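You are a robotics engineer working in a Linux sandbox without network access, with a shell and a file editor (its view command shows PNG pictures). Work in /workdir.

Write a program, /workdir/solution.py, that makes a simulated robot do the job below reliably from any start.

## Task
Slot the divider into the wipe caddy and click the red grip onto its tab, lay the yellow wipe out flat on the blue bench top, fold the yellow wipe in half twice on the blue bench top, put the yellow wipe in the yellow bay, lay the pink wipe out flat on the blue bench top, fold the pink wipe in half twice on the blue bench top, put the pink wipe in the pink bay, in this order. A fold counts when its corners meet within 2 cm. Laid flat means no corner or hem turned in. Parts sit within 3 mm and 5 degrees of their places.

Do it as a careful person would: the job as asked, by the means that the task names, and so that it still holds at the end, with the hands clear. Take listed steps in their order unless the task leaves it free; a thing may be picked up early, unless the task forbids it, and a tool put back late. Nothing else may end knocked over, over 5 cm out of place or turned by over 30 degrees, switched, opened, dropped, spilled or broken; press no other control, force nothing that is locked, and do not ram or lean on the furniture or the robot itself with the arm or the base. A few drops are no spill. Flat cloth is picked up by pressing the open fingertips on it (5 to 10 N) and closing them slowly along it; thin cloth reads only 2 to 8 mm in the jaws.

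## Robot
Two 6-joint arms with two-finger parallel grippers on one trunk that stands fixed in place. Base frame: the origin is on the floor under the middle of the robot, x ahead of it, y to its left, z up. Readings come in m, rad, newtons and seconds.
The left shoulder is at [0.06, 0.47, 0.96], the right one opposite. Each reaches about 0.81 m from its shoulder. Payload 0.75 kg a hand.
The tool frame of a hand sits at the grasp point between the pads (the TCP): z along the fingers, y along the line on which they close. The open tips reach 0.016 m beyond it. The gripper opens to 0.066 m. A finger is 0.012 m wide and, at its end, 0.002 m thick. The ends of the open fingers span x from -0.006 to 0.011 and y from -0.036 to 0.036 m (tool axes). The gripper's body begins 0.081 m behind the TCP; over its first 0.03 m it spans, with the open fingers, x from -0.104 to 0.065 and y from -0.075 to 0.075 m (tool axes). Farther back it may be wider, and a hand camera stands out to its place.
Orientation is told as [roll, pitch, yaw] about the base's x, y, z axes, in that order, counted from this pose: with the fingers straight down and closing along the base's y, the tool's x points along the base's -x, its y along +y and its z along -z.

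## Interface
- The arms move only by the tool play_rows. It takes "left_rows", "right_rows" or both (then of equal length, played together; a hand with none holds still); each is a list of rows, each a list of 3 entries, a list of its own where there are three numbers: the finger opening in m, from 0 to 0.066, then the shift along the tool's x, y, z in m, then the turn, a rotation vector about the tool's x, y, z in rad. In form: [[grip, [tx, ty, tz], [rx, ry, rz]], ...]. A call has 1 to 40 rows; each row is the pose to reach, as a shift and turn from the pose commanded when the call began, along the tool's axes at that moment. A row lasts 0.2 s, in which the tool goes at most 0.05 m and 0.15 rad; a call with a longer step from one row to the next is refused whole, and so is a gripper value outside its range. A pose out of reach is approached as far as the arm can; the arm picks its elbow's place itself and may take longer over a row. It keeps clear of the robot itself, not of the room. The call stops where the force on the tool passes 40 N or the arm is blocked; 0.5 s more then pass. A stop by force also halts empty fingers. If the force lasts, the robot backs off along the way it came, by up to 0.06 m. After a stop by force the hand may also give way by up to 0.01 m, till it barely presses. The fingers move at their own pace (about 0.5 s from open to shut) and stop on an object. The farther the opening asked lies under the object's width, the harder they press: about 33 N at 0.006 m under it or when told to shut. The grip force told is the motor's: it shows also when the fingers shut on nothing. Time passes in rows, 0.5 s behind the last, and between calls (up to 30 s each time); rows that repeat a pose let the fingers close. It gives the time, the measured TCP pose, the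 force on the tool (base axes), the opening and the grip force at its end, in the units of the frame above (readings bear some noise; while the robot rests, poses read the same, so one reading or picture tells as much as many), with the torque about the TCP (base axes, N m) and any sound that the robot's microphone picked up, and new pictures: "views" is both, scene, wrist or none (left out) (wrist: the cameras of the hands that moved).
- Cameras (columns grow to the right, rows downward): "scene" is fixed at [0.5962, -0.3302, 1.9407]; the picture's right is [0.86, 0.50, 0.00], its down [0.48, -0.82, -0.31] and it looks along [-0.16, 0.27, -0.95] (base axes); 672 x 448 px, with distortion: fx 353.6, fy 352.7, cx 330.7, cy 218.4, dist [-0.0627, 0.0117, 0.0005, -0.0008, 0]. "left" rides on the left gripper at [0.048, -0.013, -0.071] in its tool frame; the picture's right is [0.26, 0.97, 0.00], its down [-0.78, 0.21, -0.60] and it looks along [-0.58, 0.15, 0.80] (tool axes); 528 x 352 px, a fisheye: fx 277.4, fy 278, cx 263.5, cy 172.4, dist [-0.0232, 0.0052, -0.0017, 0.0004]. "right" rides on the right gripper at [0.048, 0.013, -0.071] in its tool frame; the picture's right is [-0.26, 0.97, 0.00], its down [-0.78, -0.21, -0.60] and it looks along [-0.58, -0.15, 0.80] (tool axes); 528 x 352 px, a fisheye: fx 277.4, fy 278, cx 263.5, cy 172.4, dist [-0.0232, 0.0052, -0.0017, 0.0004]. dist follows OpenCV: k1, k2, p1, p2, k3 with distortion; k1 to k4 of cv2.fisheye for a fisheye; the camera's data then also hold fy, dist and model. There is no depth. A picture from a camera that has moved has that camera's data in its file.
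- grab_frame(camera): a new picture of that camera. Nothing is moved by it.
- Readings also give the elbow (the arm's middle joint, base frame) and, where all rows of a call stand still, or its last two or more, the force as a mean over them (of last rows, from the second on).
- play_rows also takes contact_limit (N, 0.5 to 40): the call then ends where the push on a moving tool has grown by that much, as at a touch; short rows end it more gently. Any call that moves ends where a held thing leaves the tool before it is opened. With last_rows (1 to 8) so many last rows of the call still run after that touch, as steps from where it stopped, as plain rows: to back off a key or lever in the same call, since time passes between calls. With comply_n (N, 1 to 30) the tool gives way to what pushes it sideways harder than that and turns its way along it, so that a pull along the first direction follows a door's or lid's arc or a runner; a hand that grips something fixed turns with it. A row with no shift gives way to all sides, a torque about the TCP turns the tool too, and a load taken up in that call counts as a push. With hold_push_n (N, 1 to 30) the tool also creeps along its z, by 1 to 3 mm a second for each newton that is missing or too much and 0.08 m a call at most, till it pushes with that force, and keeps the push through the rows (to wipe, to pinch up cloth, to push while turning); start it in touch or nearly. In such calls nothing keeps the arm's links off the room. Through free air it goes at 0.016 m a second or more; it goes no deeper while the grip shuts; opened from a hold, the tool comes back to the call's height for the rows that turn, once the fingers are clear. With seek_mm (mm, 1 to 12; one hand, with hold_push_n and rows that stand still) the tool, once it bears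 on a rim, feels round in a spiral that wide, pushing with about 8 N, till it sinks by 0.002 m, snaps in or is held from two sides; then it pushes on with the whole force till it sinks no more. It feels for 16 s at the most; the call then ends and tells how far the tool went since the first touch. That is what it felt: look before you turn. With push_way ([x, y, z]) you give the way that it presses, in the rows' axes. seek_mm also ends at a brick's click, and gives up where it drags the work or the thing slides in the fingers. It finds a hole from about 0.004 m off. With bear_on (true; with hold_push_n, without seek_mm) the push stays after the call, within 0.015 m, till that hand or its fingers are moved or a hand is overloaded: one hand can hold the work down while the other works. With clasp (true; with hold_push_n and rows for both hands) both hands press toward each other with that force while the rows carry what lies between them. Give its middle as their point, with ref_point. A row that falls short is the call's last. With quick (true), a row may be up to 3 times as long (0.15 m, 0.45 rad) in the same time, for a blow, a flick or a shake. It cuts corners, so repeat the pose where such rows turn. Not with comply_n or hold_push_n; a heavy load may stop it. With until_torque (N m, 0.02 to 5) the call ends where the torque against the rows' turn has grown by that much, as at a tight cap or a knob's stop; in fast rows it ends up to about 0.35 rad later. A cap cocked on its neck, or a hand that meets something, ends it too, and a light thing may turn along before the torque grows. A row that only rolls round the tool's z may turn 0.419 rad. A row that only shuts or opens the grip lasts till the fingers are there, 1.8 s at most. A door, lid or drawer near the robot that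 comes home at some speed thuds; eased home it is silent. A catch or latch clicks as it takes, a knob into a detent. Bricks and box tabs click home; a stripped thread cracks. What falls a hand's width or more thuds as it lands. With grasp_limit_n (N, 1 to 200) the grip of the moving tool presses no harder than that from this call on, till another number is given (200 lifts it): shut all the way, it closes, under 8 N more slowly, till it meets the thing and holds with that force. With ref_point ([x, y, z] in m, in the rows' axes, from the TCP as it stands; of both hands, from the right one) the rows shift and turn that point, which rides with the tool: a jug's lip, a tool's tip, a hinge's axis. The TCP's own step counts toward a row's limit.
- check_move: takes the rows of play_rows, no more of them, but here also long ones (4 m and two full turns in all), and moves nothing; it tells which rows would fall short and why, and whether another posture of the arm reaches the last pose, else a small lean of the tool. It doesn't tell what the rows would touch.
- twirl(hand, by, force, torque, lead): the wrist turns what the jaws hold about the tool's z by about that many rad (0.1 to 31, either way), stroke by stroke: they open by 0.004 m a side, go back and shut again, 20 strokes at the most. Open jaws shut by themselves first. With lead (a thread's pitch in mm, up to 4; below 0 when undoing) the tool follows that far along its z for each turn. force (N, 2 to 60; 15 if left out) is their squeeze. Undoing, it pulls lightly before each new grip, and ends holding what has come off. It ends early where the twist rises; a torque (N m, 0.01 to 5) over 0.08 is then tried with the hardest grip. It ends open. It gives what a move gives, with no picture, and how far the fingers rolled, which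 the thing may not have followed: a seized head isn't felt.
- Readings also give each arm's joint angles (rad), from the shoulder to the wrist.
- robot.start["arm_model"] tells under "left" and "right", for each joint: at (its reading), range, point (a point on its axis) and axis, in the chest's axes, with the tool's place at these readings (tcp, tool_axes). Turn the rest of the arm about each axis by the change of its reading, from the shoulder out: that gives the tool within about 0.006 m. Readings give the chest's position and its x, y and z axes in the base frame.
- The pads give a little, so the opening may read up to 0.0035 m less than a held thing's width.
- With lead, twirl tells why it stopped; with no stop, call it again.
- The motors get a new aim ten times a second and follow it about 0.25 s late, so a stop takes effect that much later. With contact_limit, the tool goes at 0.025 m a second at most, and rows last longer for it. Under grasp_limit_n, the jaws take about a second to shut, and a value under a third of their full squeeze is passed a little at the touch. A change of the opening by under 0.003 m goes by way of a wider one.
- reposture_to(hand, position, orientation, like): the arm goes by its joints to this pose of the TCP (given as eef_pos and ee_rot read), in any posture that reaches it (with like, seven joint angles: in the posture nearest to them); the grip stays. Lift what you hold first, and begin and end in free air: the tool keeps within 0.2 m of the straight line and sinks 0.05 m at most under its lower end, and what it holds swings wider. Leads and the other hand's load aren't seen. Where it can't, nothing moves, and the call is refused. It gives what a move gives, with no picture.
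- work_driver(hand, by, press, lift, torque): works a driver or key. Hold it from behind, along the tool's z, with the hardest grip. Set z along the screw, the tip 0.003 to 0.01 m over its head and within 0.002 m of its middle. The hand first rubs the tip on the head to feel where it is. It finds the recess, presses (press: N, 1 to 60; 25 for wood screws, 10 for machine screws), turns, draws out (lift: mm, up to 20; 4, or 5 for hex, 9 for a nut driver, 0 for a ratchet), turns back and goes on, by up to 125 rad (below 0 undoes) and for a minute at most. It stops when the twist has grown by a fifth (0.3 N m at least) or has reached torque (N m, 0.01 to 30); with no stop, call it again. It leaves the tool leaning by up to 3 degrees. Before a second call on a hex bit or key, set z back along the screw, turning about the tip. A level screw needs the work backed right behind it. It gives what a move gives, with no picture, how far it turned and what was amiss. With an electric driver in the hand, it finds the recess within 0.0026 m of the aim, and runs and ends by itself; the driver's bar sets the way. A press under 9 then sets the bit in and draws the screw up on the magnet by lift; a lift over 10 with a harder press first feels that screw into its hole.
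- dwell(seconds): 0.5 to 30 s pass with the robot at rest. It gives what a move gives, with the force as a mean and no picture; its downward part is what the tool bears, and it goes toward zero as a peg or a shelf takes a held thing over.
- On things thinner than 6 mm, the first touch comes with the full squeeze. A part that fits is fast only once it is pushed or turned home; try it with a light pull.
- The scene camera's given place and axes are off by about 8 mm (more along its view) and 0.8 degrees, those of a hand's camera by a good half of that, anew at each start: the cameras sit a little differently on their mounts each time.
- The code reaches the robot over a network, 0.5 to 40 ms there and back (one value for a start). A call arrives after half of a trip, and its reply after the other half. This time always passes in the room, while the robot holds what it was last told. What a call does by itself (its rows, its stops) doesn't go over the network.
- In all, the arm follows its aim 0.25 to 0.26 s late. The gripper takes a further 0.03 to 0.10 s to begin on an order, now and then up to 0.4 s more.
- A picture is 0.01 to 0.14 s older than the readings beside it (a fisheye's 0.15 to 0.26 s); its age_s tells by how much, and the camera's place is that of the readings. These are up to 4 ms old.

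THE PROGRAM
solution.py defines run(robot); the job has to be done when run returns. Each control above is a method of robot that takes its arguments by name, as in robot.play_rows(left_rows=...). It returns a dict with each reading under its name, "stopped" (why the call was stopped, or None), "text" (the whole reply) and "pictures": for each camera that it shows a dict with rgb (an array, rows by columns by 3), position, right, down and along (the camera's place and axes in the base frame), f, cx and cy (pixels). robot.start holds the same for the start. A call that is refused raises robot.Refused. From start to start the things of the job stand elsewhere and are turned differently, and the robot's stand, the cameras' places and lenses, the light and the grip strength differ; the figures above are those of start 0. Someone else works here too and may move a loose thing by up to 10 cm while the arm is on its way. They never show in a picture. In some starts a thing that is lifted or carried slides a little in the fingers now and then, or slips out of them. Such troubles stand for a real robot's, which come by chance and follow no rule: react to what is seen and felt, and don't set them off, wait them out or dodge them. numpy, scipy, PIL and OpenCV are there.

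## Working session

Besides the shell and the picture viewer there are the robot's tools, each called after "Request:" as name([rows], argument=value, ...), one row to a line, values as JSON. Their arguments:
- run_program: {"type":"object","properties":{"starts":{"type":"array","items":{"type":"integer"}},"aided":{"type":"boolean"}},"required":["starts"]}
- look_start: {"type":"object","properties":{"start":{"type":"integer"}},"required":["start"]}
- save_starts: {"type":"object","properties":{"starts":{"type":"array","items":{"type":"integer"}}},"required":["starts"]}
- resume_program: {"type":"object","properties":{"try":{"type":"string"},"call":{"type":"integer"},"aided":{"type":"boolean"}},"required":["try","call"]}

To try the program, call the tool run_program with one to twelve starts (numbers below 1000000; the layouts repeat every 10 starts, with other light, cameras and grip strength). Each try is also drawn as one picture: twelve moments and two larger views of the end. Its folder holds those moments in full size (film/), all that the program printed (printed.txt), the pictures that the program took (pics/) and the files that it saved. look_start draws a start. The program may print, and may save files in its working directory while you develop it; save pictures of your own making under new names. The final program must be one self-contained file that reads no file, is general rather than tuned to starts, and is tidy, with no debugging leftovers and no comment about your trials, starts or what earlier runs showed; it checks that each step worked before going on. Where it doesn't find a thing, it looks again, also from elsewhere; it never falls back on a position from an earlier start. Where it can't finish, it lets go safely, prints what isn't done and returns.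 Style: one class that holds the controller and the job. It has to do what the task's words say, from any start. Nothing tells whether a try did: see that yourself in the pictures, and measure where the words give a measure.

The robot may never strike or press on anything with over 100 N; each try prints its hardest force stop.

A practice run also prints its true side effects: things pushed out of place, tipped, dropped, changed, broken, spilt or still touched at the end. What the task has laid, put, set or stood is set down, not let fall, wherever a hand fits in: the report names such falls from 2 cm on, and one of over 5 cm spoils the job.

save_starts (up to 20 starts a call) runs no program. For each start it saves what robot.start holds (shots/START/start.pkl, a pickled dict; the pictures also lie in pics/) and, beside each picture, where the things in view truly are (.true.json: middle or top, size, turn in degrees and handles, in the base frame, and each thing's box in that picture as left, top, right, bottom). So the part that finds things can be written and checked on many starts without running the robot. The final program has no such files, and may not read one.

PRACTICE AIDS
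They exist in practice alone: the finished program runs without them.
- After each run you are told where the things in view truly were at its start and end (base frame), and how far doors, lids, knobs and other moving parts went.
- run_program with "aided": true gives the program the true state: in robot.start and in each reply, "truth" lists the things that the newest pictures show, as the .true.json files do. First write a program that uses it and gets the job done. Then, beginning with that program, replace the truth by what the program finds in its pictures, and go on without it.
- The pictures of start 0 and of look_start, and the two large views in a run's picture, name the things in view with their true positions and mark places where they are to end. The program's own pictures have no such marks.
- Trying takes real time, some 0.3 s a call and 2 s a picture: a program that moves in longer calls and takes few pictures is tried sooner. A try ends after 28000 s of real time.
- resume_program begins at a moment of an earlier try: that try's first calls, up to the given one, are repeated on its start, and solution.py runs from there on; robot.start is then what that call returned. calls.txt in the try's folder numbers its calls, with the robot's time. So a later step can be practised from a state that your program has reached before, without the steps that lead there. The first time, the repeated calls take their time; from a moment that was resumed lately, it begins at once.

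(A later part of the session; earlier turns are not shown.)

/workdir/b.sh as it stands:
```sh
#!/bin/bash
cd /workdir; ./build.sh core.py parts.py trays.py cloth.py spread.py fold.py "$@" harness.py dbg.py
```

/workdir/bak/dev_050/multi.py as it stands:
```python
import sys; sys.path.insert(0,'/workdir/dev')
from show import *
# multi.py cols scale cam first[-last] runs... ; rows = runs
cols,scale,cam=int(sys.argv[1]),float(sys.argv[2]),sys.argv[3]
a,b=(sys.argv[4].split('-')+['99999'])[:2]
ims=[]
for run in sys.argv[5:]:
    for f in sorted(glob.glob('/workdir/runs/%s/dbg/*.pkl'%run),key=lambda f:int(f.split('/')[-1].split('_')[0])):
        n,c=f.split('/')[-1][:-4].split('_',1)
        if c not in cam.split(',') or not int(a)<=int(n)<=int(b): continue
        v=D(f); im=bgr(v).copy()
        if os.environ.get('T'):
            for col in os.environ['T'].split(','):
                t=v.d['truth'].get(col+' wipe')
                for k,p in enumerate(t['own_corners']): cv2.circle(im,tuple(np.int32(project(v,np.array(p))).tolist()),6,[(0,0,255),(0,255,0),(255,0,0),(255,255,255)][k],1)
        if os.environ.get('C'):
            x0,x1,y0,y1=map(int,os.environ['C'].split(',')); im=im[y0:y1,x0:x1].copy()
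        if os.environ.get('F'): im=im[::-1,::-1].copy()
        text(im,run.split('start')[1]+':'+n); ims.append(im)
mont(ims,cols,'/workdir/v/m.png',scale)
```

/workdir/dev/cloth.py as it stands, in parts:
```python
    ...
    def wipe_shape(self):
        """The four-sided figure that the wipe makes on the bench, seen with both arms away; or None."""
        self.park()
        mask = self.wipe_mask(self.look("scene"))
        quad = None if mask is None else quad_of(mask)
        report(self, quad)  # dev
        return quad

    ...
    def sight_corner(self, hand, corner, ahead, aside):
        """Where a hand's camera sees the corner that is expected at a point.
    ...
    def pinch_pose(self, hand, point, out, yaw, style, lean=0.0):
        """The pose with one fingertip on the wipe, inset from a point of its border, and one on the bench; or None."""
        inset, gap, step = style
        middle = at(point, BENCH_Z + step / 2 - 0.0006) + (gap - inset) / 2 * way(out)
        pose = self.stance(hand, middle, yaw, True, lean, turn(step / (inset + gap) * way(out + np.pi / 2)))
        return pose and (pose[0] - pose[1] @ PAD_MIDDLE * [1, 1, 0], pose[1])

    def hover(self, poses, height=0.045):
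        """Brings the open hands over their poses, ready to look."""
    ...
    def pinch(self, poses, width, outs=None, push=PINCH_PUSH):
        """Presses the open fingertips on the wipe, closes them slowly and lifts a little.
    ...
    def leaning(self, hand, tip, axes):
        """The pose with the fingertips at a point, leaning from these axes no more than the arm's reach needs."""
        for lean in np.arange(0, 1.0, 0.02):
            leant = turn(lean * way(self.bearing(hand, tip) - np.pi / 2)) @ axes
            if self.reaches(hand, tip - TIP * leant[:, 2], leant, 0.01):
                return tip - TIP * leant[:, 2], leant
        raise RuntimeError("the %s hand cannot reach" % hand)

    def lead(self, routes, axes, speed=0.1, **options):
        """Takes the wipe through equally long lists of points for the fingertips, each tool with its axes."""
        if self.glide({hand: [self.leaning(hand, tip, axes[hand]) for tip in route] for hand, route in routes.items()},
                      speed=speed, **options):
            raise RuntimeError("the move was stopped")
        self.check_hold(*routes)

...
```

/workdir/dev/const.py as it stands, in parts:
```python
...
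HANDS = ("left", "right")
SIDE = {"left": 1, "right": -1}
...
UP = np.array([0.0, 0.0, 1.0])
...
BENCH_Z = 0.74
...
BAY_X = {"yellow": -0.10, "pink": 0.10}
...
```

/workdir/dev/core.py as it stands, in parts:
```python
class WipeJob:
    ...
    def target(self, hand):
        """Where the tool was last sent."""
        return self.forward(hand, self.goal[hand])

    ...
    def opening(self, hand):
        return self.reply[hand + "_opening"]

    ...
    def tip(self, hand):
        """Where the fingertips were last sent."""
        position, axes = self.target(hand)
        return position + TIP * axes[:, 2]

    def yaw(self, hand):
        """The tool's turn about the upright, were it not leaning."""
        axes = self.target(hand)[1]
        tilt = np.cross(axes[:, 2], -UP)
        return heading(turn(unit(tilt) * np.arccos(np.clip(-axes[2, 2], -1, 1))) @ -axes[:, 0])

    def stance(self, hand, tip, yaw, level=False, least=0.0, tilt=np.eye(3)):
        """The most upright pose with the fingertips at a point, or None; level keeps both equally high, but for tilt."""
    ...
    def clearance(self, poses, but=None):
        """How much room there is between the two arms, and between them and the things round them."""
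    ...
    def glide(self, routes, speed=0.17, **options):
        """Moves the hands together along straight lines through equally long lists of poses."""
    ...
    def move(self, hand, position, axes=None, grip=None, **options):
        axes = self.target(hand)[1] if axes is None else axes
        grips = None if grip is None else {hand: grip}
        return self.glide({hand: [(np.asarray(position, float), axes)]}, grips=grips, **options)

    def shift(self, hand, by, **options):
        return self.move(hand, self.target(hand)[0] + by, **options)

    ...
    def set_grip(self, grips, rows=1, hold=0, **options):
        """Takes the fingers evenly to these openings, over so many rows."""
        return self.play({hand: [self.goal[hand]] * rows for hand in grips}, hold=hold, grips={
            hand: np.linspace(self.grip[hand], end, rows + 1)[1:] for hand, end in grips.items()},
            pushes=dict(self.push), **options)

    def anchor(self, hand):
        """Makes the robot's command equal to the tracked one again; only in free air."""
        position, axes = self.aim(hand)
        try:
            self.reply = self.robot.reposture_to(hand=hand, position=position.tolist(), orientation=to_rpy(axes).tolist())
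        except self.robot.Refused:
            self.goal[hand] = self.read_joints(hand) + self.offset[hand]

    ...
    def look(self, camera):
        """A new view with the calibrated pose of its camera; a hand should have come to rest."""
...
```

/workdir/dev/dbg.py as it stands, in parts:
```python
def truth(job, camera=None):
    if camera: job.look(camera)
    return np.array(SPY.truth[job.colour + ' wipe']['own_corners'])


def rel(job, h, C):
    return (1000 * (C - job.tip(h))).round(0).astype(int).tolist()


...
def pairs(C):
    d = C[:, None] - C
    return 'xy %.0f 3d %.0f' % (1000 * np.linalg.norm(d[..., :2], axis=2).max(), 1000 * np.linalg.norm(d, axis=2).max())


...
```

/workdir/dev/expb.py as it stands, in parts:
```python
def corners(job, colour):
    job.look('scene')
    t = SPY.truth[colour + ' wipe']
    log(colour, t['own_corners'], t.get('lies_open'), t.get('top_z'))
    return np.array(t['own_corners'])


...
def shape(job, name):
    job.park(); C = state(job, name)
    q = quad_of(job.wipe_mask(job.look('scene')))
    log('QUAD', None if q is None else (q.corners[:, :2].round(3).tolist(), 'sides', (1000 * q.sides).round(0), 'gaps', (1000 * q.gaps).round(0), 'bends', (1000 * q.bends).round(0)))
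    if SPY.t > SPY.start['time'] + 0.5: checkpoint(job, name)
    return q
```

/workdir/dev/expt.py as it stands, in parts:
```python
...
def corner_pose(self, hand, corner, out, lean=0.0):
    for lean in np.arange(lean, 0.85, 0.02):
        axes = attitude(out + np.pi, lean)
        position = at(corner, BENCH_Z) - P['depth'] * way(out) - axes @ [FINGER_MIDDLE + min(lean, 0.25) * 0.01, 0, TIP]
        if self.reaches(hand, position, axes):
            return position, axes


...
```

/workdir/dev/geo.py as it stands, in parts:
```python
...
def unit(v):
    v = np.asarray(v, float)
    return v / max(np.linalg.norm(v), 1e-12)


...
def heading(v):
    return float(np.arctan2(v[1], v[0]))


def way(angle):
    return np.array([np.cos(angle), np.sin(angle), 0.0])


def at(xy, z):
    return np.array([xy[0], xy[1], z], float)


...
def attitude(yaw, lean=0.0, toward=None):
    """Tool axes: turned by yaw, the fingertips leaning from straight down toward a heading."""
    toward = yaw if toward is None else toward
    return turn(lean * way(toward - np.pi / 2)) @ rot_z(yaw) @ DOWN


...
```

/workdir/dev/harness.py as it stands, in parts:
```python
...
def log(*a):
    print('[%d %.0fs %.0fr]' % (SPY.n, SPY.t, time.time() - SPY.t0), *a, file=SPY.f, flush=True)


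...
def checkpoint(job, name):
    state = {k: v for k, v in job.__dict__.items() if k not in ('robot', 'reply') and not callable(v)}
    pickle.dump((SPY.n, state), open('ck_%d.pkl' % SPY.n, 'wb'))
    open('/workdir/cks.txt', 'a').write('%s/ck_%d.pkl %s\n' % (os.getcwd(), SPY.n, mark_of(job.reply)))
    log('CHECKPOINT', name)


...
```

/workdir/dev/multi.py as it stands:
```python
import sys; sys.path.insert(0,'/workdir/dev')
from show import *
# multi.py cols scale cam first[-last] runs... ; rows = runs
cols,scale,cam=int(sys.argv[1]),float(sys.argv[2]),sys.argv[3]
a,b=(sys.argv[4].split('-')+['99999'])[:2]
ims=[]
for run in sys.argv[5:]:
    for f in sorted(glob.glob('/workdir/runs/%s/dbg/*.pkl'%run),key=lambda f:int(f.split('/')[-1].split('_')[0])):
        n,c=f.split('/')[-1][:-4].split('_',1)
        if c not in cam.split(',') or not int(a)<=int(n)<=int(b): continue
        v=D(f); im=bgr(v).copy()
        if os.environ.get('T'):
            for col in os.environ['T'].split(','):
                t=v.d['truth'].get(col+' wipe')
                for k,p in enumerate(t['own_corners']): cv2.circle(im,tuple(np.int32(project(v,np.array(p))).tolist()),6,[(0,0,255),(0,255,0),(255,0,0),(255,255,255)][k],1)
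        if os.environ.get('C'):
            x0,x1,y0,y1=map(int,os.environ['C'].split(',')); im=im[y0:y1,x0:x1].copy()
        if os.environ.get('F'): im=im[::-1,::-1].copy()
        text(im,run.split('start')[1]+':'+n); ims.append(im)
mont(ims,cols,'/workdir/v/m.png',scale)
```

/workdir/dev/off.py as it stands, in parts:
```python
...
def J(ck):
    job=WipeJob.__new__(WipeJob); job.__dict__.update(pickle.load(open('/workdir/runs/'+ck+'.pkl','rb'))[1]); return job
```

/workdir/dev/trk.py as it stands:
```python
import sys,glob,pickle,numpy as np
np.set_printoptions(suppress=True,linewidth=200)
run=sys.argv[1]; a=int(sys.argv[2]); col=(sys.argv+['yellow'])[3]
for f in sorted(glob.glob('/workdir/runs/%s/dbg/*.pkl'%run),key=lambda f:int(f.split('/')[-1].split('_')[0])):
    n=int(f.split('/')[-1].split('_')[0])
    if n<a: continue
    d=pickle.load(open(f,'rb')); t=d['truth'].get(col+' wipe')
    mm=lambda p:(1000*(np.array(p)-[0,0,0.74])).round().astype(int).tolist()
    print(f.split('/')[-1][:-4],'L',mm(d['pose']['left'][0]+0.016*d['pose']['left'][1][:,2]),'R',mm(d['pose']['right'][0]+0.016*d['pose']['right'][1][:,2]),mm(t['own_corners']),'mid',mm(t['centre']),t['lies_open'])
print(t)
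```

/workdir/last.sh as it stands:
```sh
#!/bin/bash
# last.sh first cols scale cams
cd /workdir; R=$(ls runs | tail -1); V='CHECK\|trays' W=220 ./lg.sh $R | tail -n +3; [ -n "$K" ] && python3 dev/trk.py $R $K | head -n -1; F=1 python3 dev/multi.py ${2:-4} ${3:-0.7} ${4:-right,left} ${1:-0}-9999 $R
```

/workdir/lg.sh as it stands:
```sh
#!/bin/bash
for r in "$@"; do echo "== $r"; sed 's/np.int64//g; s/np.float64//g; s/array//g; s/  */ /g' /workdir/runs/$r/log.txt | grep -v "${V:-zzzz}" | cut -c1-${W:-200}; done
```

```bash
cd /workdir; ./last.sh 148 4 0.7 right,left
```

```text
[134 249s 1r] STATE yellow [[589, -53, 9], [301, -68, 5], [300, -68, 1], [593, -50, 4]] open 0.51 top 11 sides [7, 288, 4, 294] xy 294 3d 294
[134 249s 1r] QUAD ([[302, -71], [596, -59], [584, 86], [297, 74]], 'sides', [295, 145, 287, 145], 'gaps', [4, 8, 3, 2], 'bends', [2, 1, 2, 1])
[134 249s 1r] room 0.018073658561606504
[138 257s 9r] corner left 1 6 truth (2, [4, -147, 1])
[139 257s 10r] corner right 1 -1 truth (1, [0, 1, 5])
[140 259s 13r] down {'right': ([-0.7, -0.8, 0.6], (0.0))}
[143 265s 28r] pinched [0.0028]
[144 266s 33r] down {'left': ([0.2, -0.8, 1.7], (0.46))}
[147 270s 46r] pinched [0.002]
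[149 270s 48r] held [[263, 2, -5], [-9, -9, 13], [-9, -7, 6], [267, 5, -11]]
[152 275s 62r] hang [[58, -20, -247], [-6, -6, 14], [-6, -4, 8], [49, -10, -253]] room 0.023143819643929947
[155 279s 74r] out [[-71, -22, -149], [-8, -6, 13], [-8, -4, 7], [-97, -14, -149]] room 0.02852881616257552
[158 282s 82r] at [[-67, -12, -67], [-7, -7, 14], [-7, -6, 8], [-91, -3, -67]] room 0.02314381964392996
[161 284s 92r] at [[-3, -9, -11], [-7, -8, 10], [-7, -6, 4], [-41, -1, -11]] room 0.023143819643930086
[171 302s 135r] STATE yellow [[410, -71, 1], [407, -74, 28], [413, -70, 20], [373, -62, 1]] open 0.27 top 29 sides [38, 27, 11, 45] xy 41 3d 45
[171 302s 135r] QUAD ([[371, -74], [533, -86], [537, 62], [388, 65]], 'sides', [163, 148, 149, 140], 'gaps', [12, 4, 4, 4], 'bends', [1, 1, 1, 2])
```

View /workdir/v/m.png

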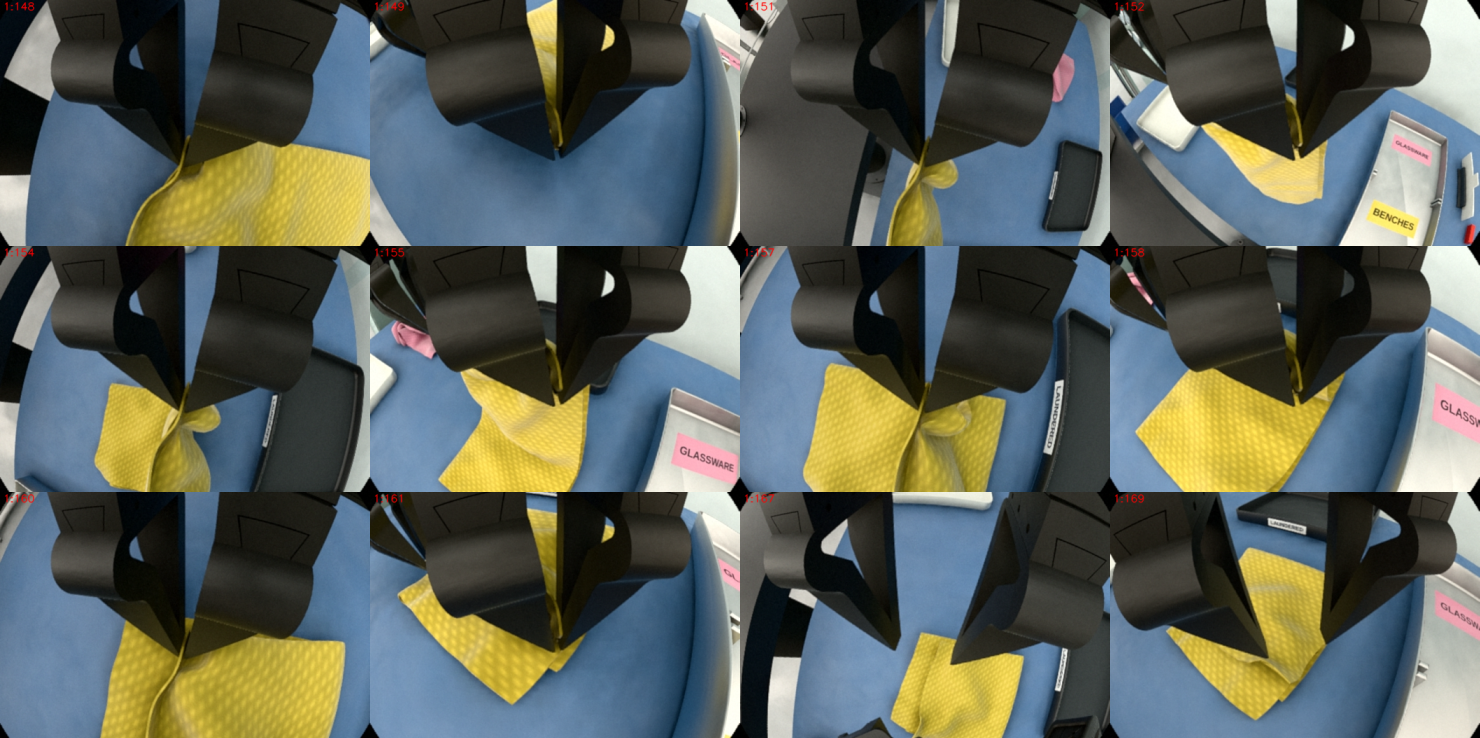

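```bash
cd /workdir; cat >> dev/expt.py <<'EOF'


def curl_catch(self, quad, lift, inward, skew, style, push=3.0, aside=0.008, lean=0.0):
    across = unit(quad.corners[3] - quad.corners[0])
    ahead = np.cross(across, UP)
    out = heading(-ahead - across); back = heading(-ahead)
    C = truth(self); near = np.argsort(C[:, 0])[:2]; near = near[np.argsort(C[near, 2])]
    corner = at(C[near].mean(0), BENCH_Z) + 0.003 * way(out)
    pose = corner_pose(self, 'right', corner, out)
    self.hover({'right': pose}, 0.03)
    self.pinch({'right': pose}, 0.046, push=5.0)
    self.move('right', pose[0] + lift * UP - inward * way(out), speed=0.06, hold=1)
    def tell(name, origin=None):
        C = truth(self, 'right'); log(name, 'open', self.opening('right'), (1000 * (C[near] - (self.tip('right') if origin is None else origin))).round().astype(int).tolist())
    tell('curling')
    self.set_grip({'right': 0.03}, rows=2, hold=1)
    self.shift('right', 0.03 * UP, speed=0.08)
    o = back + skew
    pose = self.pinch_pose('right', corner + aside * across, o, o + np.pi / 2, style, lean)
    self.move('right', pose[0] + 0.04 * UP, pose[1], grip=0.05, hold=2)
    tell('curled', corner)
    now = at(truth(self)[near].mean(0), BENCH_Z) + 0.003 * way(out)
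    pose = self.pinch_pose('right', now + aside * across, o, o + np.pi / 2, style, lean)
    self.pinch({'right': pose}, style[0] + style[1], {'right': o}, push=push)
    tell('held')
    self.shift('right', 0.06 * UP + 0.03 * ahead, speed=0.08, hold=2)
    tell('lifted')
EOF
echo "curl_catch(job, job.wipe_shape(), 0.03, 0.035, 0.0, (0.02, 0.014, 0.004))" > cmd.txt; ./b.sh expt.py
```

```text
(no output)
```

Request:
resume_program(try="066_start1", call=133, aided=true)

```text
start 1: the program ran to its end; ended at 286 s after 20 calls; force stops 0; side effects: wp pink tub was pushed out of place; wp yellow is still touched; picture: runs/080_start1/film.png
truly, at the start (base frame, m): divider middle [0.543, -0.45, 0.779], turned 6.0 degrees; red grip middle [0.417, -0.503, 0.751], turned -1.0 degrees; yellow wipe middle [0.339, 0.402, 0.763], its own corners [[0.313, 0.513, 0.745], [0.333, 0.418, 0.745], [0.443, 0.306, 0.77], [0.256, 0.418, 0.745]], 28% lying open; blue bench top top [0.51, 0.05, 0.74], turned -90.0 degrees; yellow bay top [0.355, -0.25, 0.744], turned -90.0 degrees; pink wipe middle [0.567, 0.41, 0.758], its own corners [[0.59, 0.487, 0.741], [0.525, 0.414, 0.741], [0.534, 0.272, 0.744], [0.682, 0.458, 0.741]], 32% lying open; pink bay top [0.555, -0.25, 0.744], turned -90.0 degrees; wipe caddy middle [0.455, -0.25, 0.76], turned -90.0 degrees; white wash tray middle [0.343, 0.409, 0.752], turned -81.0 degrees; black wash tray middle [0.498, 0.059, 0.752], turned -142.0 degrees
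truly, at the end (base frame, m): divider middle [0.543, -0.45, 0.779], turned 6.0 degrees; red grip middle [0.417, -0.503, 0.751], turned -1.0 degrees; yellow wipe middle [0.44, 0.005, 0.752], its own corners [[0.574, -0.061, 0.749], [0.346, -0.059, 0.824], [0.342, -0.062, 0.809], [0.581, -0.057, 0.744]], 43% lying open; blue bench top top [0.51, 0.05, 0.74], turned -90.0 degrees; yellow bay top [0.355, -0.25, 0.744], turned -90.0 degrees; pink wipe middle [0.567, 0.41, 0.758], its own corners [[0.59, 0.487, 0.741], [0.525, 0.414, 0.741], [0.534, 0.272, 0.744], [0.682, 0.458, 0.741]], 32% lying open; pink bay top [0.555, -0.25, 0.744], turned -90.0 degrees; wipe caddy middle [0.455, -0.25, 0.76], turned -90.0 degrees; white wash tray middle [0.343, 0.409, 0.752], turned -81.0 degrees; black wash tray middle [0.709, 0.058, 0.752], turned -90.0 degrees; divider rest middle [0.543, -0.45, 0.752], turned 6.0 degrees
```

```bash
cd /workdir; ./last.sh 135 4 0.8 right
```

```text
[134 249s 1r] STATE yellow [[589, -53, 9], [301, -68, 5], [300, -68, 1], [593, -50, 4]] open 0.51 top 11 sides [7, 288, 4, 294] xy 294 3d 294
[134 249s 1r] QUAD ([[302, -71], [596, -59], [584, 86], [297, 74]], 'sides', [295, 145, 287, 145], 'gaps', [4, 8, 3, 2], 'bends', [2, 1, 2, 1])
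[137 258s 8r] down {'right': ([-2.4, -0.0, 0.3], (0.0))}
[140 268s 32r] pinched [0.002]
[142 270s 37r] curling open 0.002 [[-8, -5, -1], [-4, -1, 12]]
[146 278s 50r] curled open 0.05 [[4, 3, 1], [-4, 9, 10]]
[147 280s 53r] down {'right': ([-0.3, -1.6, 1.1], (0.12))}
[150 284s 67r] pinched [0.0022]
[151 284s 67r] held open 0.0022 [[-12, 0, -10], [-4, -1, 9]]
[153 286s 73r] lifted open 0.0022 [[-8, -4, -7], [-4, -1, 8]]
```

View /workdir/v/m.png

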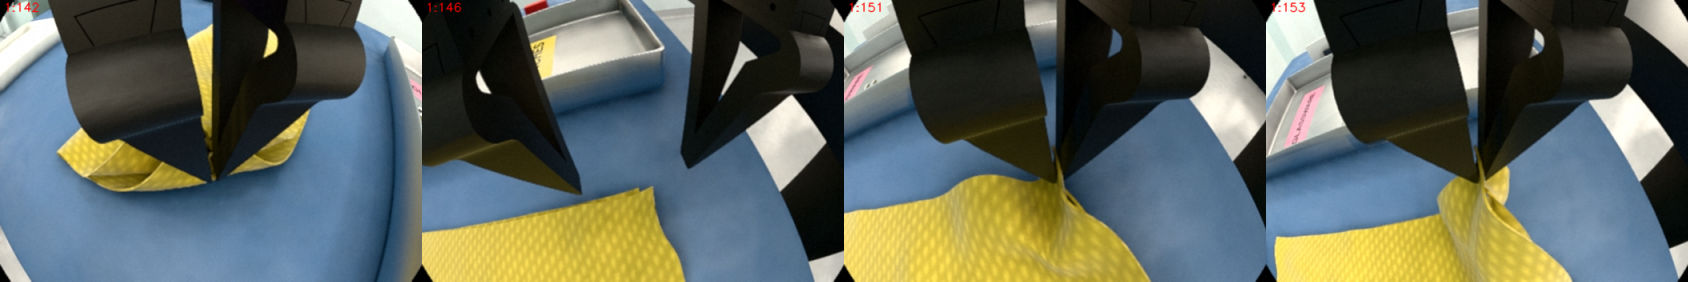

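```bash
cd /workdir; cat >> dev/expt.py <<'EOF'


def fold6(self, quad, run=((0.0, 0.125), (0.07, 0.10), (0.115, 0.06), (0.14, 0.022)), lean=0.0, left=0.0, opening=0.03):
    across = unit(quad.corners[3] - quad.corners[0])
    ahead = np.cross(across, UP)
    out = heading(-ahead - across); back = heading(-ahead)
    def pose_at(hand, corner):
        if hand == 'right': return corner_pose(self, hand, corner, out, lean)
        return self.pinch_pose(hand, corner - 0.02 * across, back, back - np.pi / 2, (0.025, 0.013, 0.004), 0.45)
    near = {"right": 0, "left": 3}
    poses = {hand: pose_at(hand, quad.corners[near[hand]]) for hand in HANDS}
    self.hover(poses, 0.035)
    corners = {hand: self.sight_corner(hand, quad.corners[near[hand]], -ahead, SIDE[hand] * across) for hand in HANDS}
    poses = {hand: pose_at(hand, corners[hand]) for hand in HANDS}
    self.pinch({'right': poses['right']}, 0.046, push=5.0)
    self.pinch({'left': poses['left']}, 0.038, {'left': back})
    for h in HANDS: self.look(h)
    log('held', rel(self, 'right', truth(self)))
    checkpoint(self, 'held')
    self.poses, self.ahead = poses, ahead
    return carry6(self, run, left, opening)


def carry6(self, run, left=0.0, opening=0.03, spin=(0.4, 0.7, 0.9, 1.0), lean=0.0):
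    across = unit((self.tip('left') - self.tip('right')) * [1, 1, 0])
    ax = self.target('left')[1]; yaw = self.yaw('right'); ahead = way(yaw - np.pi / 4)
    def axes(share):
        return {'left': ax, 'right': attitude(yaw - share * np.pi / 2, -lean * share)}
    base = {hand: at(self.tip(hand), BENCH_Z) + (self.tip('right') - self.tip(hand)) @ ahead * ahead for hand in HANDS}
    for k, (d, z) in enumerate(run):
        self.lead({hand: [base[hand] + (d + left * k / (len(run) - 1) * (hand == 'left')) * ahead + z * UP] for hand in HANDS}, axes(spin[k]), speed=0.08, hold=2)
        for h in HANDS: self.look(h)
        log('at', (1000 * self.tip('right')).round(), rel(self, 'right', truth(self)), 'room %.3f' % self.clearance({h: self.target(h) for h in HANDS}))
    self.set_grip(dict.fromkeys(HANDS, opening), rows=3, hold=2); self.look('right')
    self.glide({h: [(self.target(h)[0] + 0.06 * UP + 0.02 * ahead, self.target(h)[1])] for h in HANDS}, speed=0.08)
    for hand in HANDS: self.anchor(hand); self.look(hand)
    return self.wipe_shape()
EOF
echo "fold6(job, job.wipe_shape(), run=((0.0, 0.125), (0.07, 0.10), (0.115, 0.06), (0.14, 0.025)), left=0.04)" > cmd.txt; ./b.sh expt.py
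```

```text
(no output)
```

Request:
resume_program(try="066_start1", call=133, aided=true)

```text
start 1: the program ran to its end; ended at 297 s after 37 calls; force stops 0; side effects: wp pink tub was pushed out of place; picture: runs/081_start1/film.png
truly, at the start (base frame, m): divider middle [0.543, -0.45, 0.779], turned 6.0 degrees; red grip middle [0.417, -0.503, 0.751], turned -1.0 degrees; yellow wipe middle [0.339, 0.402, 0.763], its own corners [[0.313, 0.513, 0.745], [0.333, 0.418, 0.745], [0.443, 0.306, 0.77], [0.256, 0.418, 0.745]], 28% lying open; blue bench top top [0.51, 0.05, 0.74], turned -90.0 degrees; yellow bay top [0.355, -0.25, 0.744], turned -90.0 degrees; pink wipe middle [0.567, 0.41, 0.758], its own corners [[0.59, 0.487, 0.741], [0.525, 0.414, 0.741], [0.534, 0.272, 0.744], [0.682, 0.458, 0.741]], 32% lying open; pink bay top [0.555, -0.25, 0.744], turned -90.0 degrees; wipe caddy middle [0.455, -0.25, 0.76], turned -90.0 degrees; white wash tray middle [0.343, 0.409, 0.752], turned -81.0 degrees; black wash tray middle [0.498, 0.059, 0.752], turned -142.0 degrees
truly, at the end (base frame, m): divider middle [0.543, -0.45, 0.779], turned 6.0 degrees; red grip middle [0.417, -0.503, 0.751], turned -1.0 degrees; yellow wipe middle [0.455, -0.007, 0.744], its own corners [[0.526, -0.073, 0.744], [0.528, -0.078, 0.749], [0.518, -0.068, 0.755], [0.528, -0.07, 0.742]], 26% lying open; blue bench top top [0.51, 0.05, 0.74], turned -90.0 degrees; yellow bay top [0.355, -0.25, 0.744], turned -90.0 degrees; pink wipe middle [0.567, 0.41, 0.758], its own corners [[0.59, 0.487, 0.741], [0.525, 0.414, 0.741], [0.534, 0.272, 0.744], [0.682, 0.458, 0.741]], 32% lying open; pink bay top [0.555, -0.25, 0.744], turned -90.0 degrees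; white wash tray middle [0.343, 0.409, 0.752], turned -81.0 degrees; divider rest middle [0.543, -0.45, 0.752], turned 6.0 degrees
```

```bash
cd /workdir; ./last.sh 150 4 0.7 right,left
```

```text
[134 249s 1r] STATE yellow [[589, -53, 9], [301, -68, 5], [300, -68, 1], [593, -50, 4]] open 0.51 top 11 sides [7, 288, 4, 294] xy 294 3d 294
[134 249s 1r] QUAD ([[302, -71], [596, -59], [584, 86], [297, 74]], 'sides', [295, 145, 287, 145], 'gaps', [4, 8, 3, 2], 'bends', [2, 1, 2, 1])
[138 257s 9r] corner left 1 6 truth (2, [4, -147, 1])
[139 257s 10r] corner right 1 -1 truth (1, [0, 1, 5])
[140 259s 12r] down {'right': ([-0.8, -1.0, 0.5], (0.0))}
[143 268s 47r] pinched [0.0034]
[144 270s 53r] down {'left': ([-1.2, -0.4, 1.7], (0.46))}
[147 274s 70r] pinched [0.0019]
[149 274s 73r] held [[263, 3, -6], [-8, -8, 13], [-12, -9, 4], [268, 5, -11]]
[152 277s 84r] at [313. -57. 865.] [[211, -16, -116], [-11, -1, 13], [-14, 1, 4], [215, -14, -121]] room 0.006
[155 279s 95r] at [383. -55. 840.] [[141, -18, -91], [-14, 7, 16], [-16, 10, 7], [145, -15, -97]] room 0.009
[158 281s 105r] at [428. -53. 800.] [[97, -20, -51], [-14, 9, 16], [-15, 14, 7], [100, -17, -57]] room 0.016
[161 283s 114r] at [453. -52. 765.] [[72, -20, -16], [-13, 12, 18], [-14, 17, 9], [75, -18, -22]] room 0.020
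[170 297s 144r] STATE yellow [[526, -73, 4], [528, -78, 9], [518, -68, 15], [528, -70, 2]] open 0.26 top 20 sides [4, 7, 15, 17] xy 14 3d 17
[170 297s 144r] QUAD ([[384, -80], [532, -79], [524, 68], [381, 66]], 'sides', [148, 147, 143, 146], 'gaps', [3, 7, 2, 3], 'bends', [1, 1, 1, 1])
```

View /workdir/v/m.png

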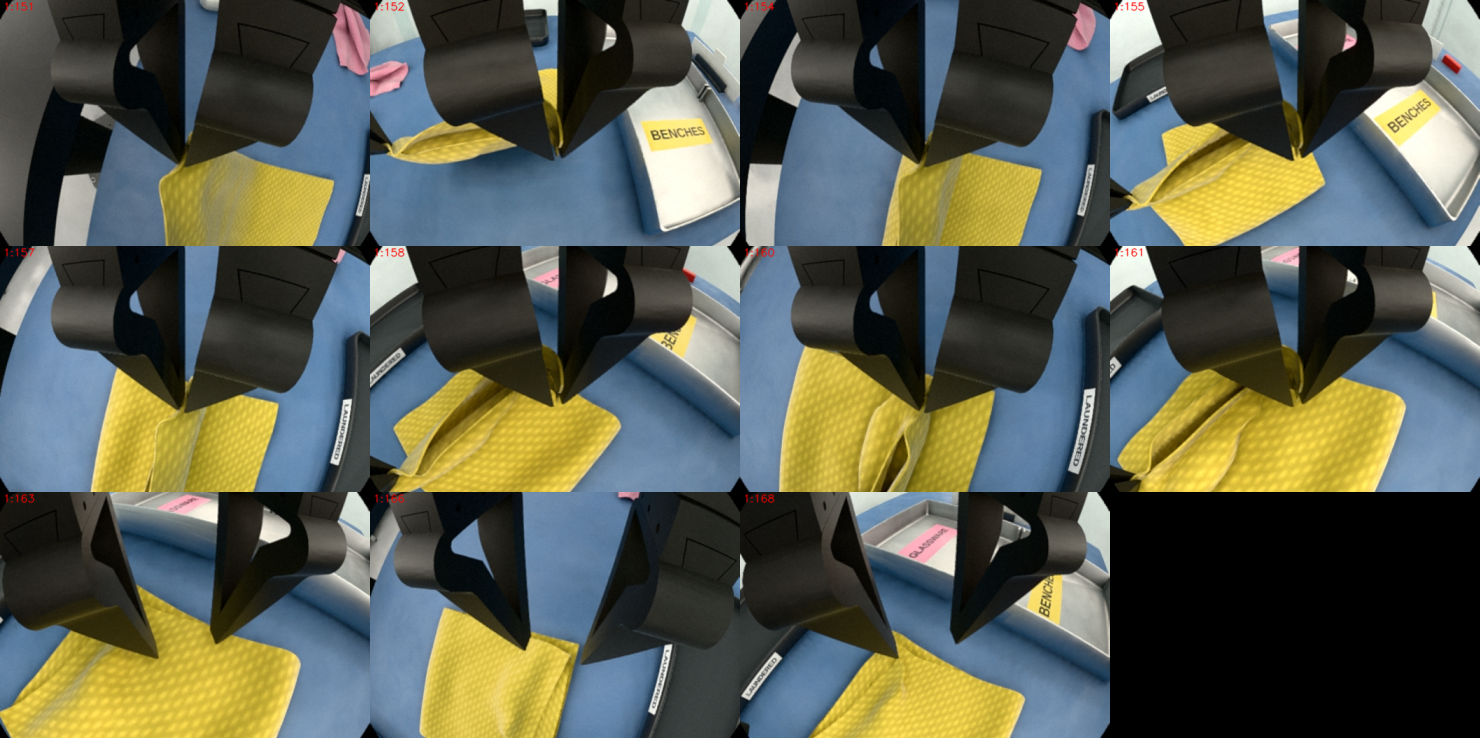

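```bash
cd /workdir; cat >> dev/expt.py <<'EOF'


def pat(self, hand, points, yaw, push=6.0, width=0.0):
    for point in points:
        pose = self.stance(hand, at(point, BENCH_Z + 0.006), yaw, width > 0)
        self.glide({hand: [(pose[0] + 0.035 * UP, pose[1])]}, grips={hand: width})
        self.glide({hand: [pose]}, pushes={hand: push}, speed=0.06, hold=1)
        self.glide({hand: [(pose[0] + 0.035 * UP, pose[1])]}, speed=0.1, hold=2)
        C = truth(self, hand); log('pat', (1000 * (C - [*C[:, :2].mean(0), BENCH_Z])).round().astype(int).tolist(), pairs(C))
EOF
cat > cmd.txt <<'EOF'
q = carry6(job, run=((0.0, 0.125), (0.07, 0.10), (0.10, 0.06), (0.115, 0.025)), left=0.04)
EOF
./b.sh expt.py
```

```text
(no output)
```

Request:
resume_program(try="081_start1", call=149, aided=true)

```text
start 1: the program ran to its end; ended at 297 s after 21 calls; force stops 0; side effects: wp pink tub was pushed out of place; picture: runs/082_start1/film.png
truly, at the start (base frame, m): divider middle [0.543, -0.45, 0.779], turned 6.0 degrees; red grip middle [0.417, -0.503, 0.751], turned -1.0 degrees; yellow wipe middle [0.339, 0.402, 0.763], its own corners [[0.313, 0.513, 0.745], [0.333, 0.418, 0.745], [0.443, 0.306, 0.77], [0.256, 0.418, 0.745]], 28% lying open; blue bench top top [0.51, 0.05, 0.74], turned -90.0 degrees; yellow bay top [0.355, -0.25, 0.744], turned -90.0 degrees; pink wipe middle [0.567, 0.41, 0.758], its own corners [[0.59, 0.487, 0.741], [0.525, 0.414, 0.741], [0.534, 0.272, 0.744], [0.682, 0.458, 0.741]], 32% lying open; pink bay top [0.555, -0.25, 0.744], turned -90.0 degrees; wipe caddy middle [0.455, -0.25, 0.76], turned -90.0 degrees; white wash tray middle [0.343, 0.409, 0.752], turned -81.0 degrees; black wash tray middle [0.498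, 0.059, 0.752], turned -142.0 degrees
truly, at the end (base frame, m): divider middle [0.543, -0.45, 0.779], turned 6.0 degrees; red grip middle [0.417, -0.503, 0.751], turned -1.0 degrees; yellow wipe middle [0.452, -0.006, 0.745], its own corners [[0.526, -0.073, 0.746], [0.525, -0.068, 0.751], [0.515, -0.059, 0.754], [0.529, -0.07, 0.742]], 26% lying open; blue bench top top [0.51, 0.05, 0.74], turned -90.0 degrees; yellow bay top [0.355, -0.25, 0.744], turned -90.0 degrees; pink wipe middle [0.567, 0.41, 0.758], its own corners [[0.59, 0.487, 0.741], [0.525, 0.414, 0.741], [0.534, 0.272, 0.744], [0.682, 0.458, 0.741]], 32% lying open; pink bay top [0.555, -0.25, 0.744], turned -90.0 degrees; white wash tray middle [0.343, 0.409, 0.752], turned -81.0 degrees; divider rest middle [0.543, -0.45, 0.752], turned 6.0 degrees
```

```bash
cd /workdir; ./last.sh 163 4 0.6 right,left | tail -n 5; cp v/m.png v/a.png; cat > cmd.txt <<'EOF'
q = carry6(job, run=((0.0, 0.125), (0.07, 0.10), (0.125, 0.06), (0.16, 0.025)), left=0.03)
c = q.corners; m = c.mean(0)
job.hover({'right': job.stance('right', m + 0.01 * UP, 0.0)})
pat(job, 'right', [c[0] + [0.012, 0.02, 0], (c[0] + c[3]) / 2 + [0.012, 0, 0], c[3] + [0.012, -0.02, 0], m + [0.02, -0.02, 0], c[1] + [-0.02, 0.02, 0]], 0.0)
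job.wipe_shape()
EOF
```

```text
[155 279s 20r] at [383. -55. 840.] [[142, -17, -91], [-14, 6, 16], [-16, 10, 7], [146, -15, -97]] room 0.009
[158 281s 31r] at [413. -54. 800.] [[112, -18, -51], [-13, 10, 17], [-14, 14, 7], [116, -16, -57]] room 0.016
[161 282s 40r] at [428. -53. 765.] [[97, -19, -16], [-13, 12, 18], [-14, 17, 9], [101, -17, -22]] room 0.020
[170 297s 75r] STATE yellow [[526, -73, 6], [525, -68, 11], [515, -59, 14], [529, -70, 2]] open 0.26 top 28 sides [6, 7, 14, 21] xy 18 3d 21
[170 297s 75r] QUAD ([[381, -82], [532, -75], [525, 68], [380, 65]], 'sides', [151, 143, 146, 147], 'gaps', [5, 5, 2, 3], 'bends', [1, 1, 1, 1])
```

Request:
resume_program(try="081_start1", call=149, aided=true)

```text
start 1: the program ran to its end; ended at 328 s after 45 calls; force stops 0; side effects: wp pink tub was pushed out of place; picture: runs/083_start1/film.png
truly, at the start (base frame, m): divider middle [0.543, -0.45, 0.779], turned 6.0 degrees; red grip middle [0.417, -0.503, 0.751], turned -1.0 degrees; yellow wipe middle [0.339, 0.402, 0.763], its own corners [[0.313, 0.513, 0.745], [0.333, 0.418, 0.745], [0.443, 0.306, 0.77], [0.256, 0.418, 0.745]], 28% lying open; blue bench top top [0.51, 0.05, 0.74], turned -90.0 degrees; yellow bay top [0.355, -0.25, 0.744], turned -90.0 degrees; pink wipe middle [0.567, 0.41, 0.758], its own corners [[0.59, 0.487, 0.741], [0.525, 0.414, 0.741], [0.534, 0.272, 0.744], [0.682, 0.458, 0.741]], 32% lying open; pink bay top [0.555, -0.25, 0.744], turned -90.0 degrees; wipe caddy middle [0.455, -0.25, 0.76], turned -90.0 degrees; white wash tray middle [0.343, 0.409, 0.752], turned -81.0 degrees; black wash tray middle [0.498, 0.059, 0.752], turned -142.0 degrees
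truly, at the end (base frame, m): divider middle [0.543, -0.45, 0.779], turned 6.0 degrees; red grip middle [0.417, -0.503, 0.751], turned -1.0 degrees; yellow wipe middle [0.454, -0.008, 0.744], its own corners [[0.524, -0.067, 0.744], [0.543, -0.068, 0.743], [0.534, -0.065, 0.749], [0.526, -0.064, 0.742]], 27% lying open; blue bench top top [0.51, 0.05, 0.74], turned -90.0 degrees; yellow bay top [0.355, -0.25, 0.744], turned -90.0 degrees; pink wipe middle [0.567, 0.41, 0.758], its own corners [[0.59, 0.487, 0.741], [0.525, 0.414, 0.741], [0.534, 0.272, 0.744], [0.682, 0.458, 0.741]], 32% lying open; pink bay top [0.555, -0.25, 0.744], turned -90.0 degrees; white wash tray middle [0.343, 0.409, 0.752], turned -81.0 degrees; divider rest middle [0.543, -0.45, 0.752], turned 6.0 degrees
```

```bash
cd /workdir; ./last.sh 163 4 0.6 right,left | tail -n 11; python3 -c "
import cv2,numpy as np
a,b=cv2.imread('v/a.png'),cv2.imread('v/m.png'); w=max(a.shape[1],b.shape[1])
cv2.imwrite('v/m.png',np.vstack([np.pad(x,((0,0),(0,w-x.shape[1]),(0,0))) for x in (a,b)]))"
```

```text
[158 281s 33r] at [438. -53. 800.] [[87, -20, -51], [-14, 10, 17], [-15, 15, 7], [90, -17, -57]] room 0.017
[161 283s 44r] at [473. -52. 765.] [[52, -20, -15], [-13, 11, 16], [-13, 16, 7], [55, -18, -21]] room 0.022
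[170 297s 80r] STATE yellow [[526, -73, 5], [544, -76, 5], [537, -67, 15], [528, -70, 2]] open 0.26 top 21 sides [5, 18, 15, 16] xy 18 3d 18
[170 297s 80r] QUAD ([[393, -80], [545, -76], [538, 68], [392, 67]], 'sides', [152, 145, 147, 147], 'gaps', [4, 2, 10, 3], 'bends', [1, 1, 1, 1])
[176 308s 98r] pat [[-7, -1, 5], [11, -3, 5], [3, 4, 13], [-5, 1, 2]] xy 18 3d 18
[180 312s 109r] pat [[-7, 0, 5], [11, -2, 5], [2, 2, 13], [-5, 2, 2]] xy 18 3d 18
[184 316s 121r] pat [[-7, -1, 5], [11, -3, 5], [2, 2, 13], [-5, 1, 2]] xy 18 3d 18
[188 320s 129r] pat [[-8, -1, 5], [11, -2, 5], [2, 1, 12], [-6, 2, 2]] xy 19 3d 19
[192 323s 137r] pat [[-8, -1, 4], [11, -2, 3], [2, 1, 9], [-6, 2, 2]] xy 19 3d 19
[194 328s 141r] STATE yellow [[524, -67, 4], [543, -68, 3], [534, -65, 9], [526, -64, 2]] open 0.27 top 19 sides [4, 19, 11, 11] xy 19 3d 19
[194 328s 141r] QUAD ([[391, -90], [543, -70], [519, 75], [374, 54]], 'sides', [154, 146, 146, 144], 'gaps', [5, 3, 7, 2], 'bends', [1, 1, 1, 1])
```

View /workdir/v/m.png

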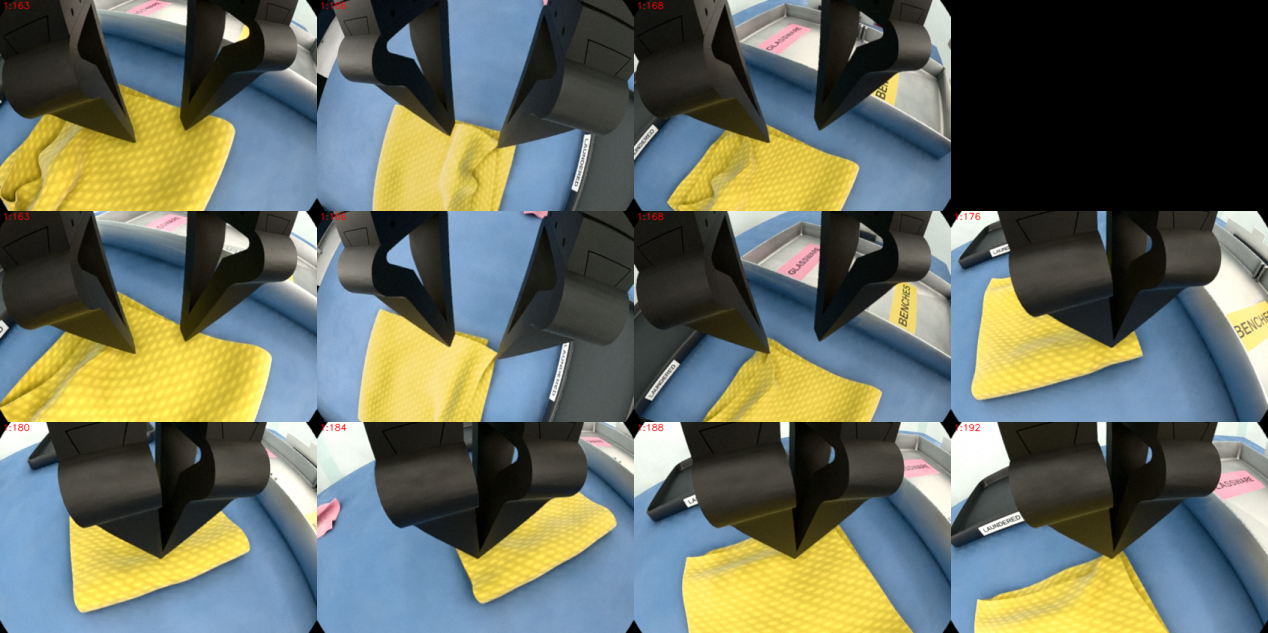

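```bash
cd /workdir; cat dev/off.py dev/trays.py; cat > /tmp/r.py <<'EOF'
exec(open('/workdir/dev/off.py').read())
j=J('066_start1/ck_133'); print(j.links, j.caddy, j.wall)
for name,(bx,by) in dict(L0=(0.51,0.05),L2=(0.56,0.10),L4=(0.46,0),L5=(0.56,0.05),L8=(0.56,0.15)).items():
    for col in ('yellow','pink'):
        x=bx-0.055+BAY_X[col]; wall=by-0.2; row=[]
        for skew in (0,0.2,0.4):
            for step in (0.0045,0.008):
                out=-np.pi/2+skew
                p=j.pinch_pose('right',np.array([x-0.1*np.tan(skew),wall+0.045+0.07*np.sin(skew),0]),out,out+np.pi/2,(0.025,0.012,step))
                row.append(None if p is None else round(float(np.arccos(-p[1][2,2])),2))
        e=j.leaning('right',np.array([x,wall-0.16,0.755]),attitude(0))
        print(name,col,row,'end',np.arccos(-e[1][2,2]).round(2))
EOF
python3 /tmp/r.py
```

```text
import sys; sys.path.insert(0,'/workdir/dev')
from show import *
exec(open('/workdir/solution.py').read())
def log(*a): print(*a)
def J(ck):
    job=WipeJob.__new__(WipeJob); job.__dict__.update(pickle.load(open('/workdir/runs/'+ck+'.pkl','rb'))[1]); return job

    # ------------------------------------------------------------ making room on the bench

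    def intrusion(self, poses, margin):
        """How deep trays at these poses reach into the place for the wipe, widened by a margin."""
        points = tray_rims(poses)
        return np.minimum(np.minimum(self.site[0] + WIPE + margin - points[..., 0], points[..., 1] - self.wall),
                          self.site[1] + WIPE / 2 + margin - points[..., 1]).max(-1)

    def tray_grasps(self, shade, cloth):
        """The ways to take a tray by its rim, the best first: the hand, and its pose in the tray's own frame."""
        options, near_cloth = [], grown(cloth, 15)
        for hand, side, along, flip, lean in product(HANDS, range(4), np.linspace(-0.07, 0.07, 5), (0, np.pi), np.linspace(-0.75, 0.75, 7)):
            tip = rot_z(side * np.pi / 2) @ [along, TRAY_SIZE[1 - side % 2] / 2 - 0.002, BENCH_Z + 0.012]
            axes = attitude(side * np.pi / 2 + flip, lean)
            grasp = hand, tip - TIP * axes[:, 2], axes
            if map_at(near_cloth, placed(self.trays[shade], tip)) == 0 and self.tray_poses(shade, grasp, [self.trays[shade]]):
                options.append((abs(lean) + 3 * abs(along), grasp))
        return [grasp for _, grasp in sorted(options, key=lambda option: option[0])]

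    def tray_poses(self, shade, grasp, path):
        """The poses of a hand that leads a tray through a list of poses, or None where it cannot."""
        hand, position, axes = grasp
        poses = [(placed(pose, position), rot_z(pose[2]) @ axes) for pose in path]
        if all(self.reaches(hand, *pose) for pose in poses[::-1]) and all(self.clearance({hand: pose}, shade) > 0.01 for pose in poses) \
                and np.all(np.abs(np.diff([self.joints(hand, *pose)[5] for pose in poses])) < 1.0):
            return poses
        return None

    def tray_way(self, shade, goals):
        """The way to the first of some poses to which a tray can be slid: a hand, its poses and the goal; or None."""
        view, start = self.look("scene"), self.trays[shade]
        cloth = to_map(view, view.yellow | view.pink, TRAY_RIM)
        blocked = ~map_polygon(outline_of(self.bench + [OVERHANG / 2, 0, 0], np.add(BENCH_SIZE, [OVERHANG, 0])))
        for pose, size, _ in self.boxes(shade)[1:]:
            blocked |= map_polygon(outline_of(pose, np.add(size, 0.016)))
        for wipe in blobs(cloth, 800):
            if not (wipe & map_polygon(outline_of(start, TRAY_SIZE))).any():
                blocked |= wipe

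        def touches(poses):
            return np.sum(map_at(blocked, tray_rims(poses)) > 0.5, -1)

        grasps, steps = self.tray_grasps(shade, cloth), np.linspace(0, 1, 13)[:, None]
        goals = goals[touches(goals) <= touches(start)][:3000]
        while len(goals):
            paths = [start + np.minimum(steps * [1, 1, haste], 1) * (goals[0] - start) for haste in (1, 2)]
            for path, grasp in product([path for path in paths if touches(path).max() <= touches(start)], grasps):
                poses = self.tray_poses(shade, grasp, path)
                if poses:
                    return grasp[0], poses, goals[0]
            goals = goals[np.abs(goals - goals[0]).max(1) > 0.015]
        return None

    def slide_tray(self, shade, goals):
        """Slides a tray by its rim to the first of some poses to which the way is free."""
        plan = self.tray_way(shade, goals)
        if plan is None:
            return
        hand, poses, goal = plan
        log('tray', shade, self.trays[shade], goal, hand, np.arccos(-poses[0][1][2, 2]).round(2))  # dev
        self.hover({hand: poses[0]}, 0.05)
        self.look(hand)  # dev
        self.move(hand, *poses[0], grip=0.04, speed=0.06)
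        self.set_grip({hand: 0.0}, rows=2, hold=1)
        log('rim', self.opening(hand), (1000 * (self.pose(hand)[0] - poses[0][0])).round(1)); self.look(hand)  # dev
        if self.holds(hand):
            self.glide({hand: poses[1:]}, speed=0.08, hold=1)
            self.trays[shade] = goal
        log('rim', self.opening(hand), (1000 * (self.pose(hand)[0] - poses[-1][0])).round(1)); self.look(hand)  # dev
        self.set_grip({hand: 0.03}, rows=2)
        self.move(hand, *self.leaning(hand, self.tip(hand) + 0.08 * UP, self.target(hand)[1]))
        self.see_trays()

    def see_trays(self):
        """Notes where the trays stand, keeping count of how they have been turned."""
        for shade, pose in find_trays(self.survey(), self.bench, self.caddy).items():
            last = self.trays.get(shade, pose)[2]
            self.trays[shade] = np.r_[pose[:2], last + wrap(pose[2] - last, np.pi)]
        log('trays', self.trays, {k: (v['centre'], v['yaw']) for k, v in SPY.truth.items() if 'tray' in k})  # dev

    def make_room(self):
        """Chooses the place for the wipe, beside the caddy, and slides aside any tray that stands in it."""
        self.see_trays()
        self.wall = outline_of(self.caddy, CADDY_SIZE)[:, 1].max()
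        near = max(outline_of(self.bench, BENCH_SIZE)[:, 0].min() + 0.025, 0.28)
        self.site = np.array([near, self.wall + WIPE / 2 + 0.04, BENCH_Z])
        for shade in list(self.trays) * 3:
            pose = self.trays[shade]
            if self.intrusion(pose, 0.03) > 0:
                self.homes.setdefault(shade, pose)
                square = wrap(self.bench[2] - pose[2], np.pi / 2)
                moves = np.array(list(product(np.arange(0, 0.4, 0.005), np.arange(-0.05, 0.35, 0.01),
                                              (0.0, square, square - np.pi / 2, square + np.pi / 2))))
                beyond = tray_rims(pose + moves)[..., 0].max(-1) - self.bench[0] - BENCH_SIZE[0] / 2
                cost = 30 * np.maximum(self.intrusion(pose + moves, 0.05), 0) + 5 * np.maximum(beyond, 0) \
                    + np.linalg.norm(moves * [1, 1, 0.1], axis=1)
                self.slide_tray(shade, pose + moves[np.argsort(cost)])

    def put_trays_back(self):
        """Slides the trays back to where they stood, in as many legs as it takes."""
        shares = np.array(sorted(product(np.linspace(1, 0, 5), repeat=2), key=lambda share: -sum(share))[:-1])[:, [0, 0, 1]]
        for shade, home in reversed(self.homes.items()):
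            self.see_trays()
            for _ in range(TRIES):
                if apart(self.trays[shade], home) > 0.025:
                    self.slide_tray(shade, self.trays[shade] + shares * (home - self.trays[shade]))
            if apart(self.trays[shade], home) > 0.045:
                raise RuntimeError("the %s tray is not back in its place" % shade)
[0.3058 0.3    0.1997] [ 0.4553 -0.2515 -0.0022] -0.15102506232777474
L0 yellow [0.12, 0.22, 0.12, 0.22, 0.12, 0.22] end 0.0
L0 pink [0.17, 0.22, 0.15, 0.22, 0.13, 0.22] end 0.0
L2 yellow [0.12, 0.22, 0.12, 0.22, 0.12, 0.22] end 0.0
L2 pink [0.81, 0.6, 0.53, 0.49, 0.44, 0.45] end 0.0
L4 yellow [0.12, 0.22, 0.12, 0.22, 0.12, 0.22] end 0.0
L4 pink [0.12, 0.22, 0.12, 0.22, 0.12, 0.22] end 0.0
L5 yellow [0.12, 0.22, 0.12, 0.22, 0.12, 0.22] end 0.0
L5 pink [0.4, 0.37, 0.32, 0.34, 0.27, 0.31] end 0.0
L8 yellow [0.12, 0.22, 0.12, 0.22, 0.12, 0.22] end 0.0
L8 pink [None, None, None, None, 0.75, 0.69] end 0.08
```

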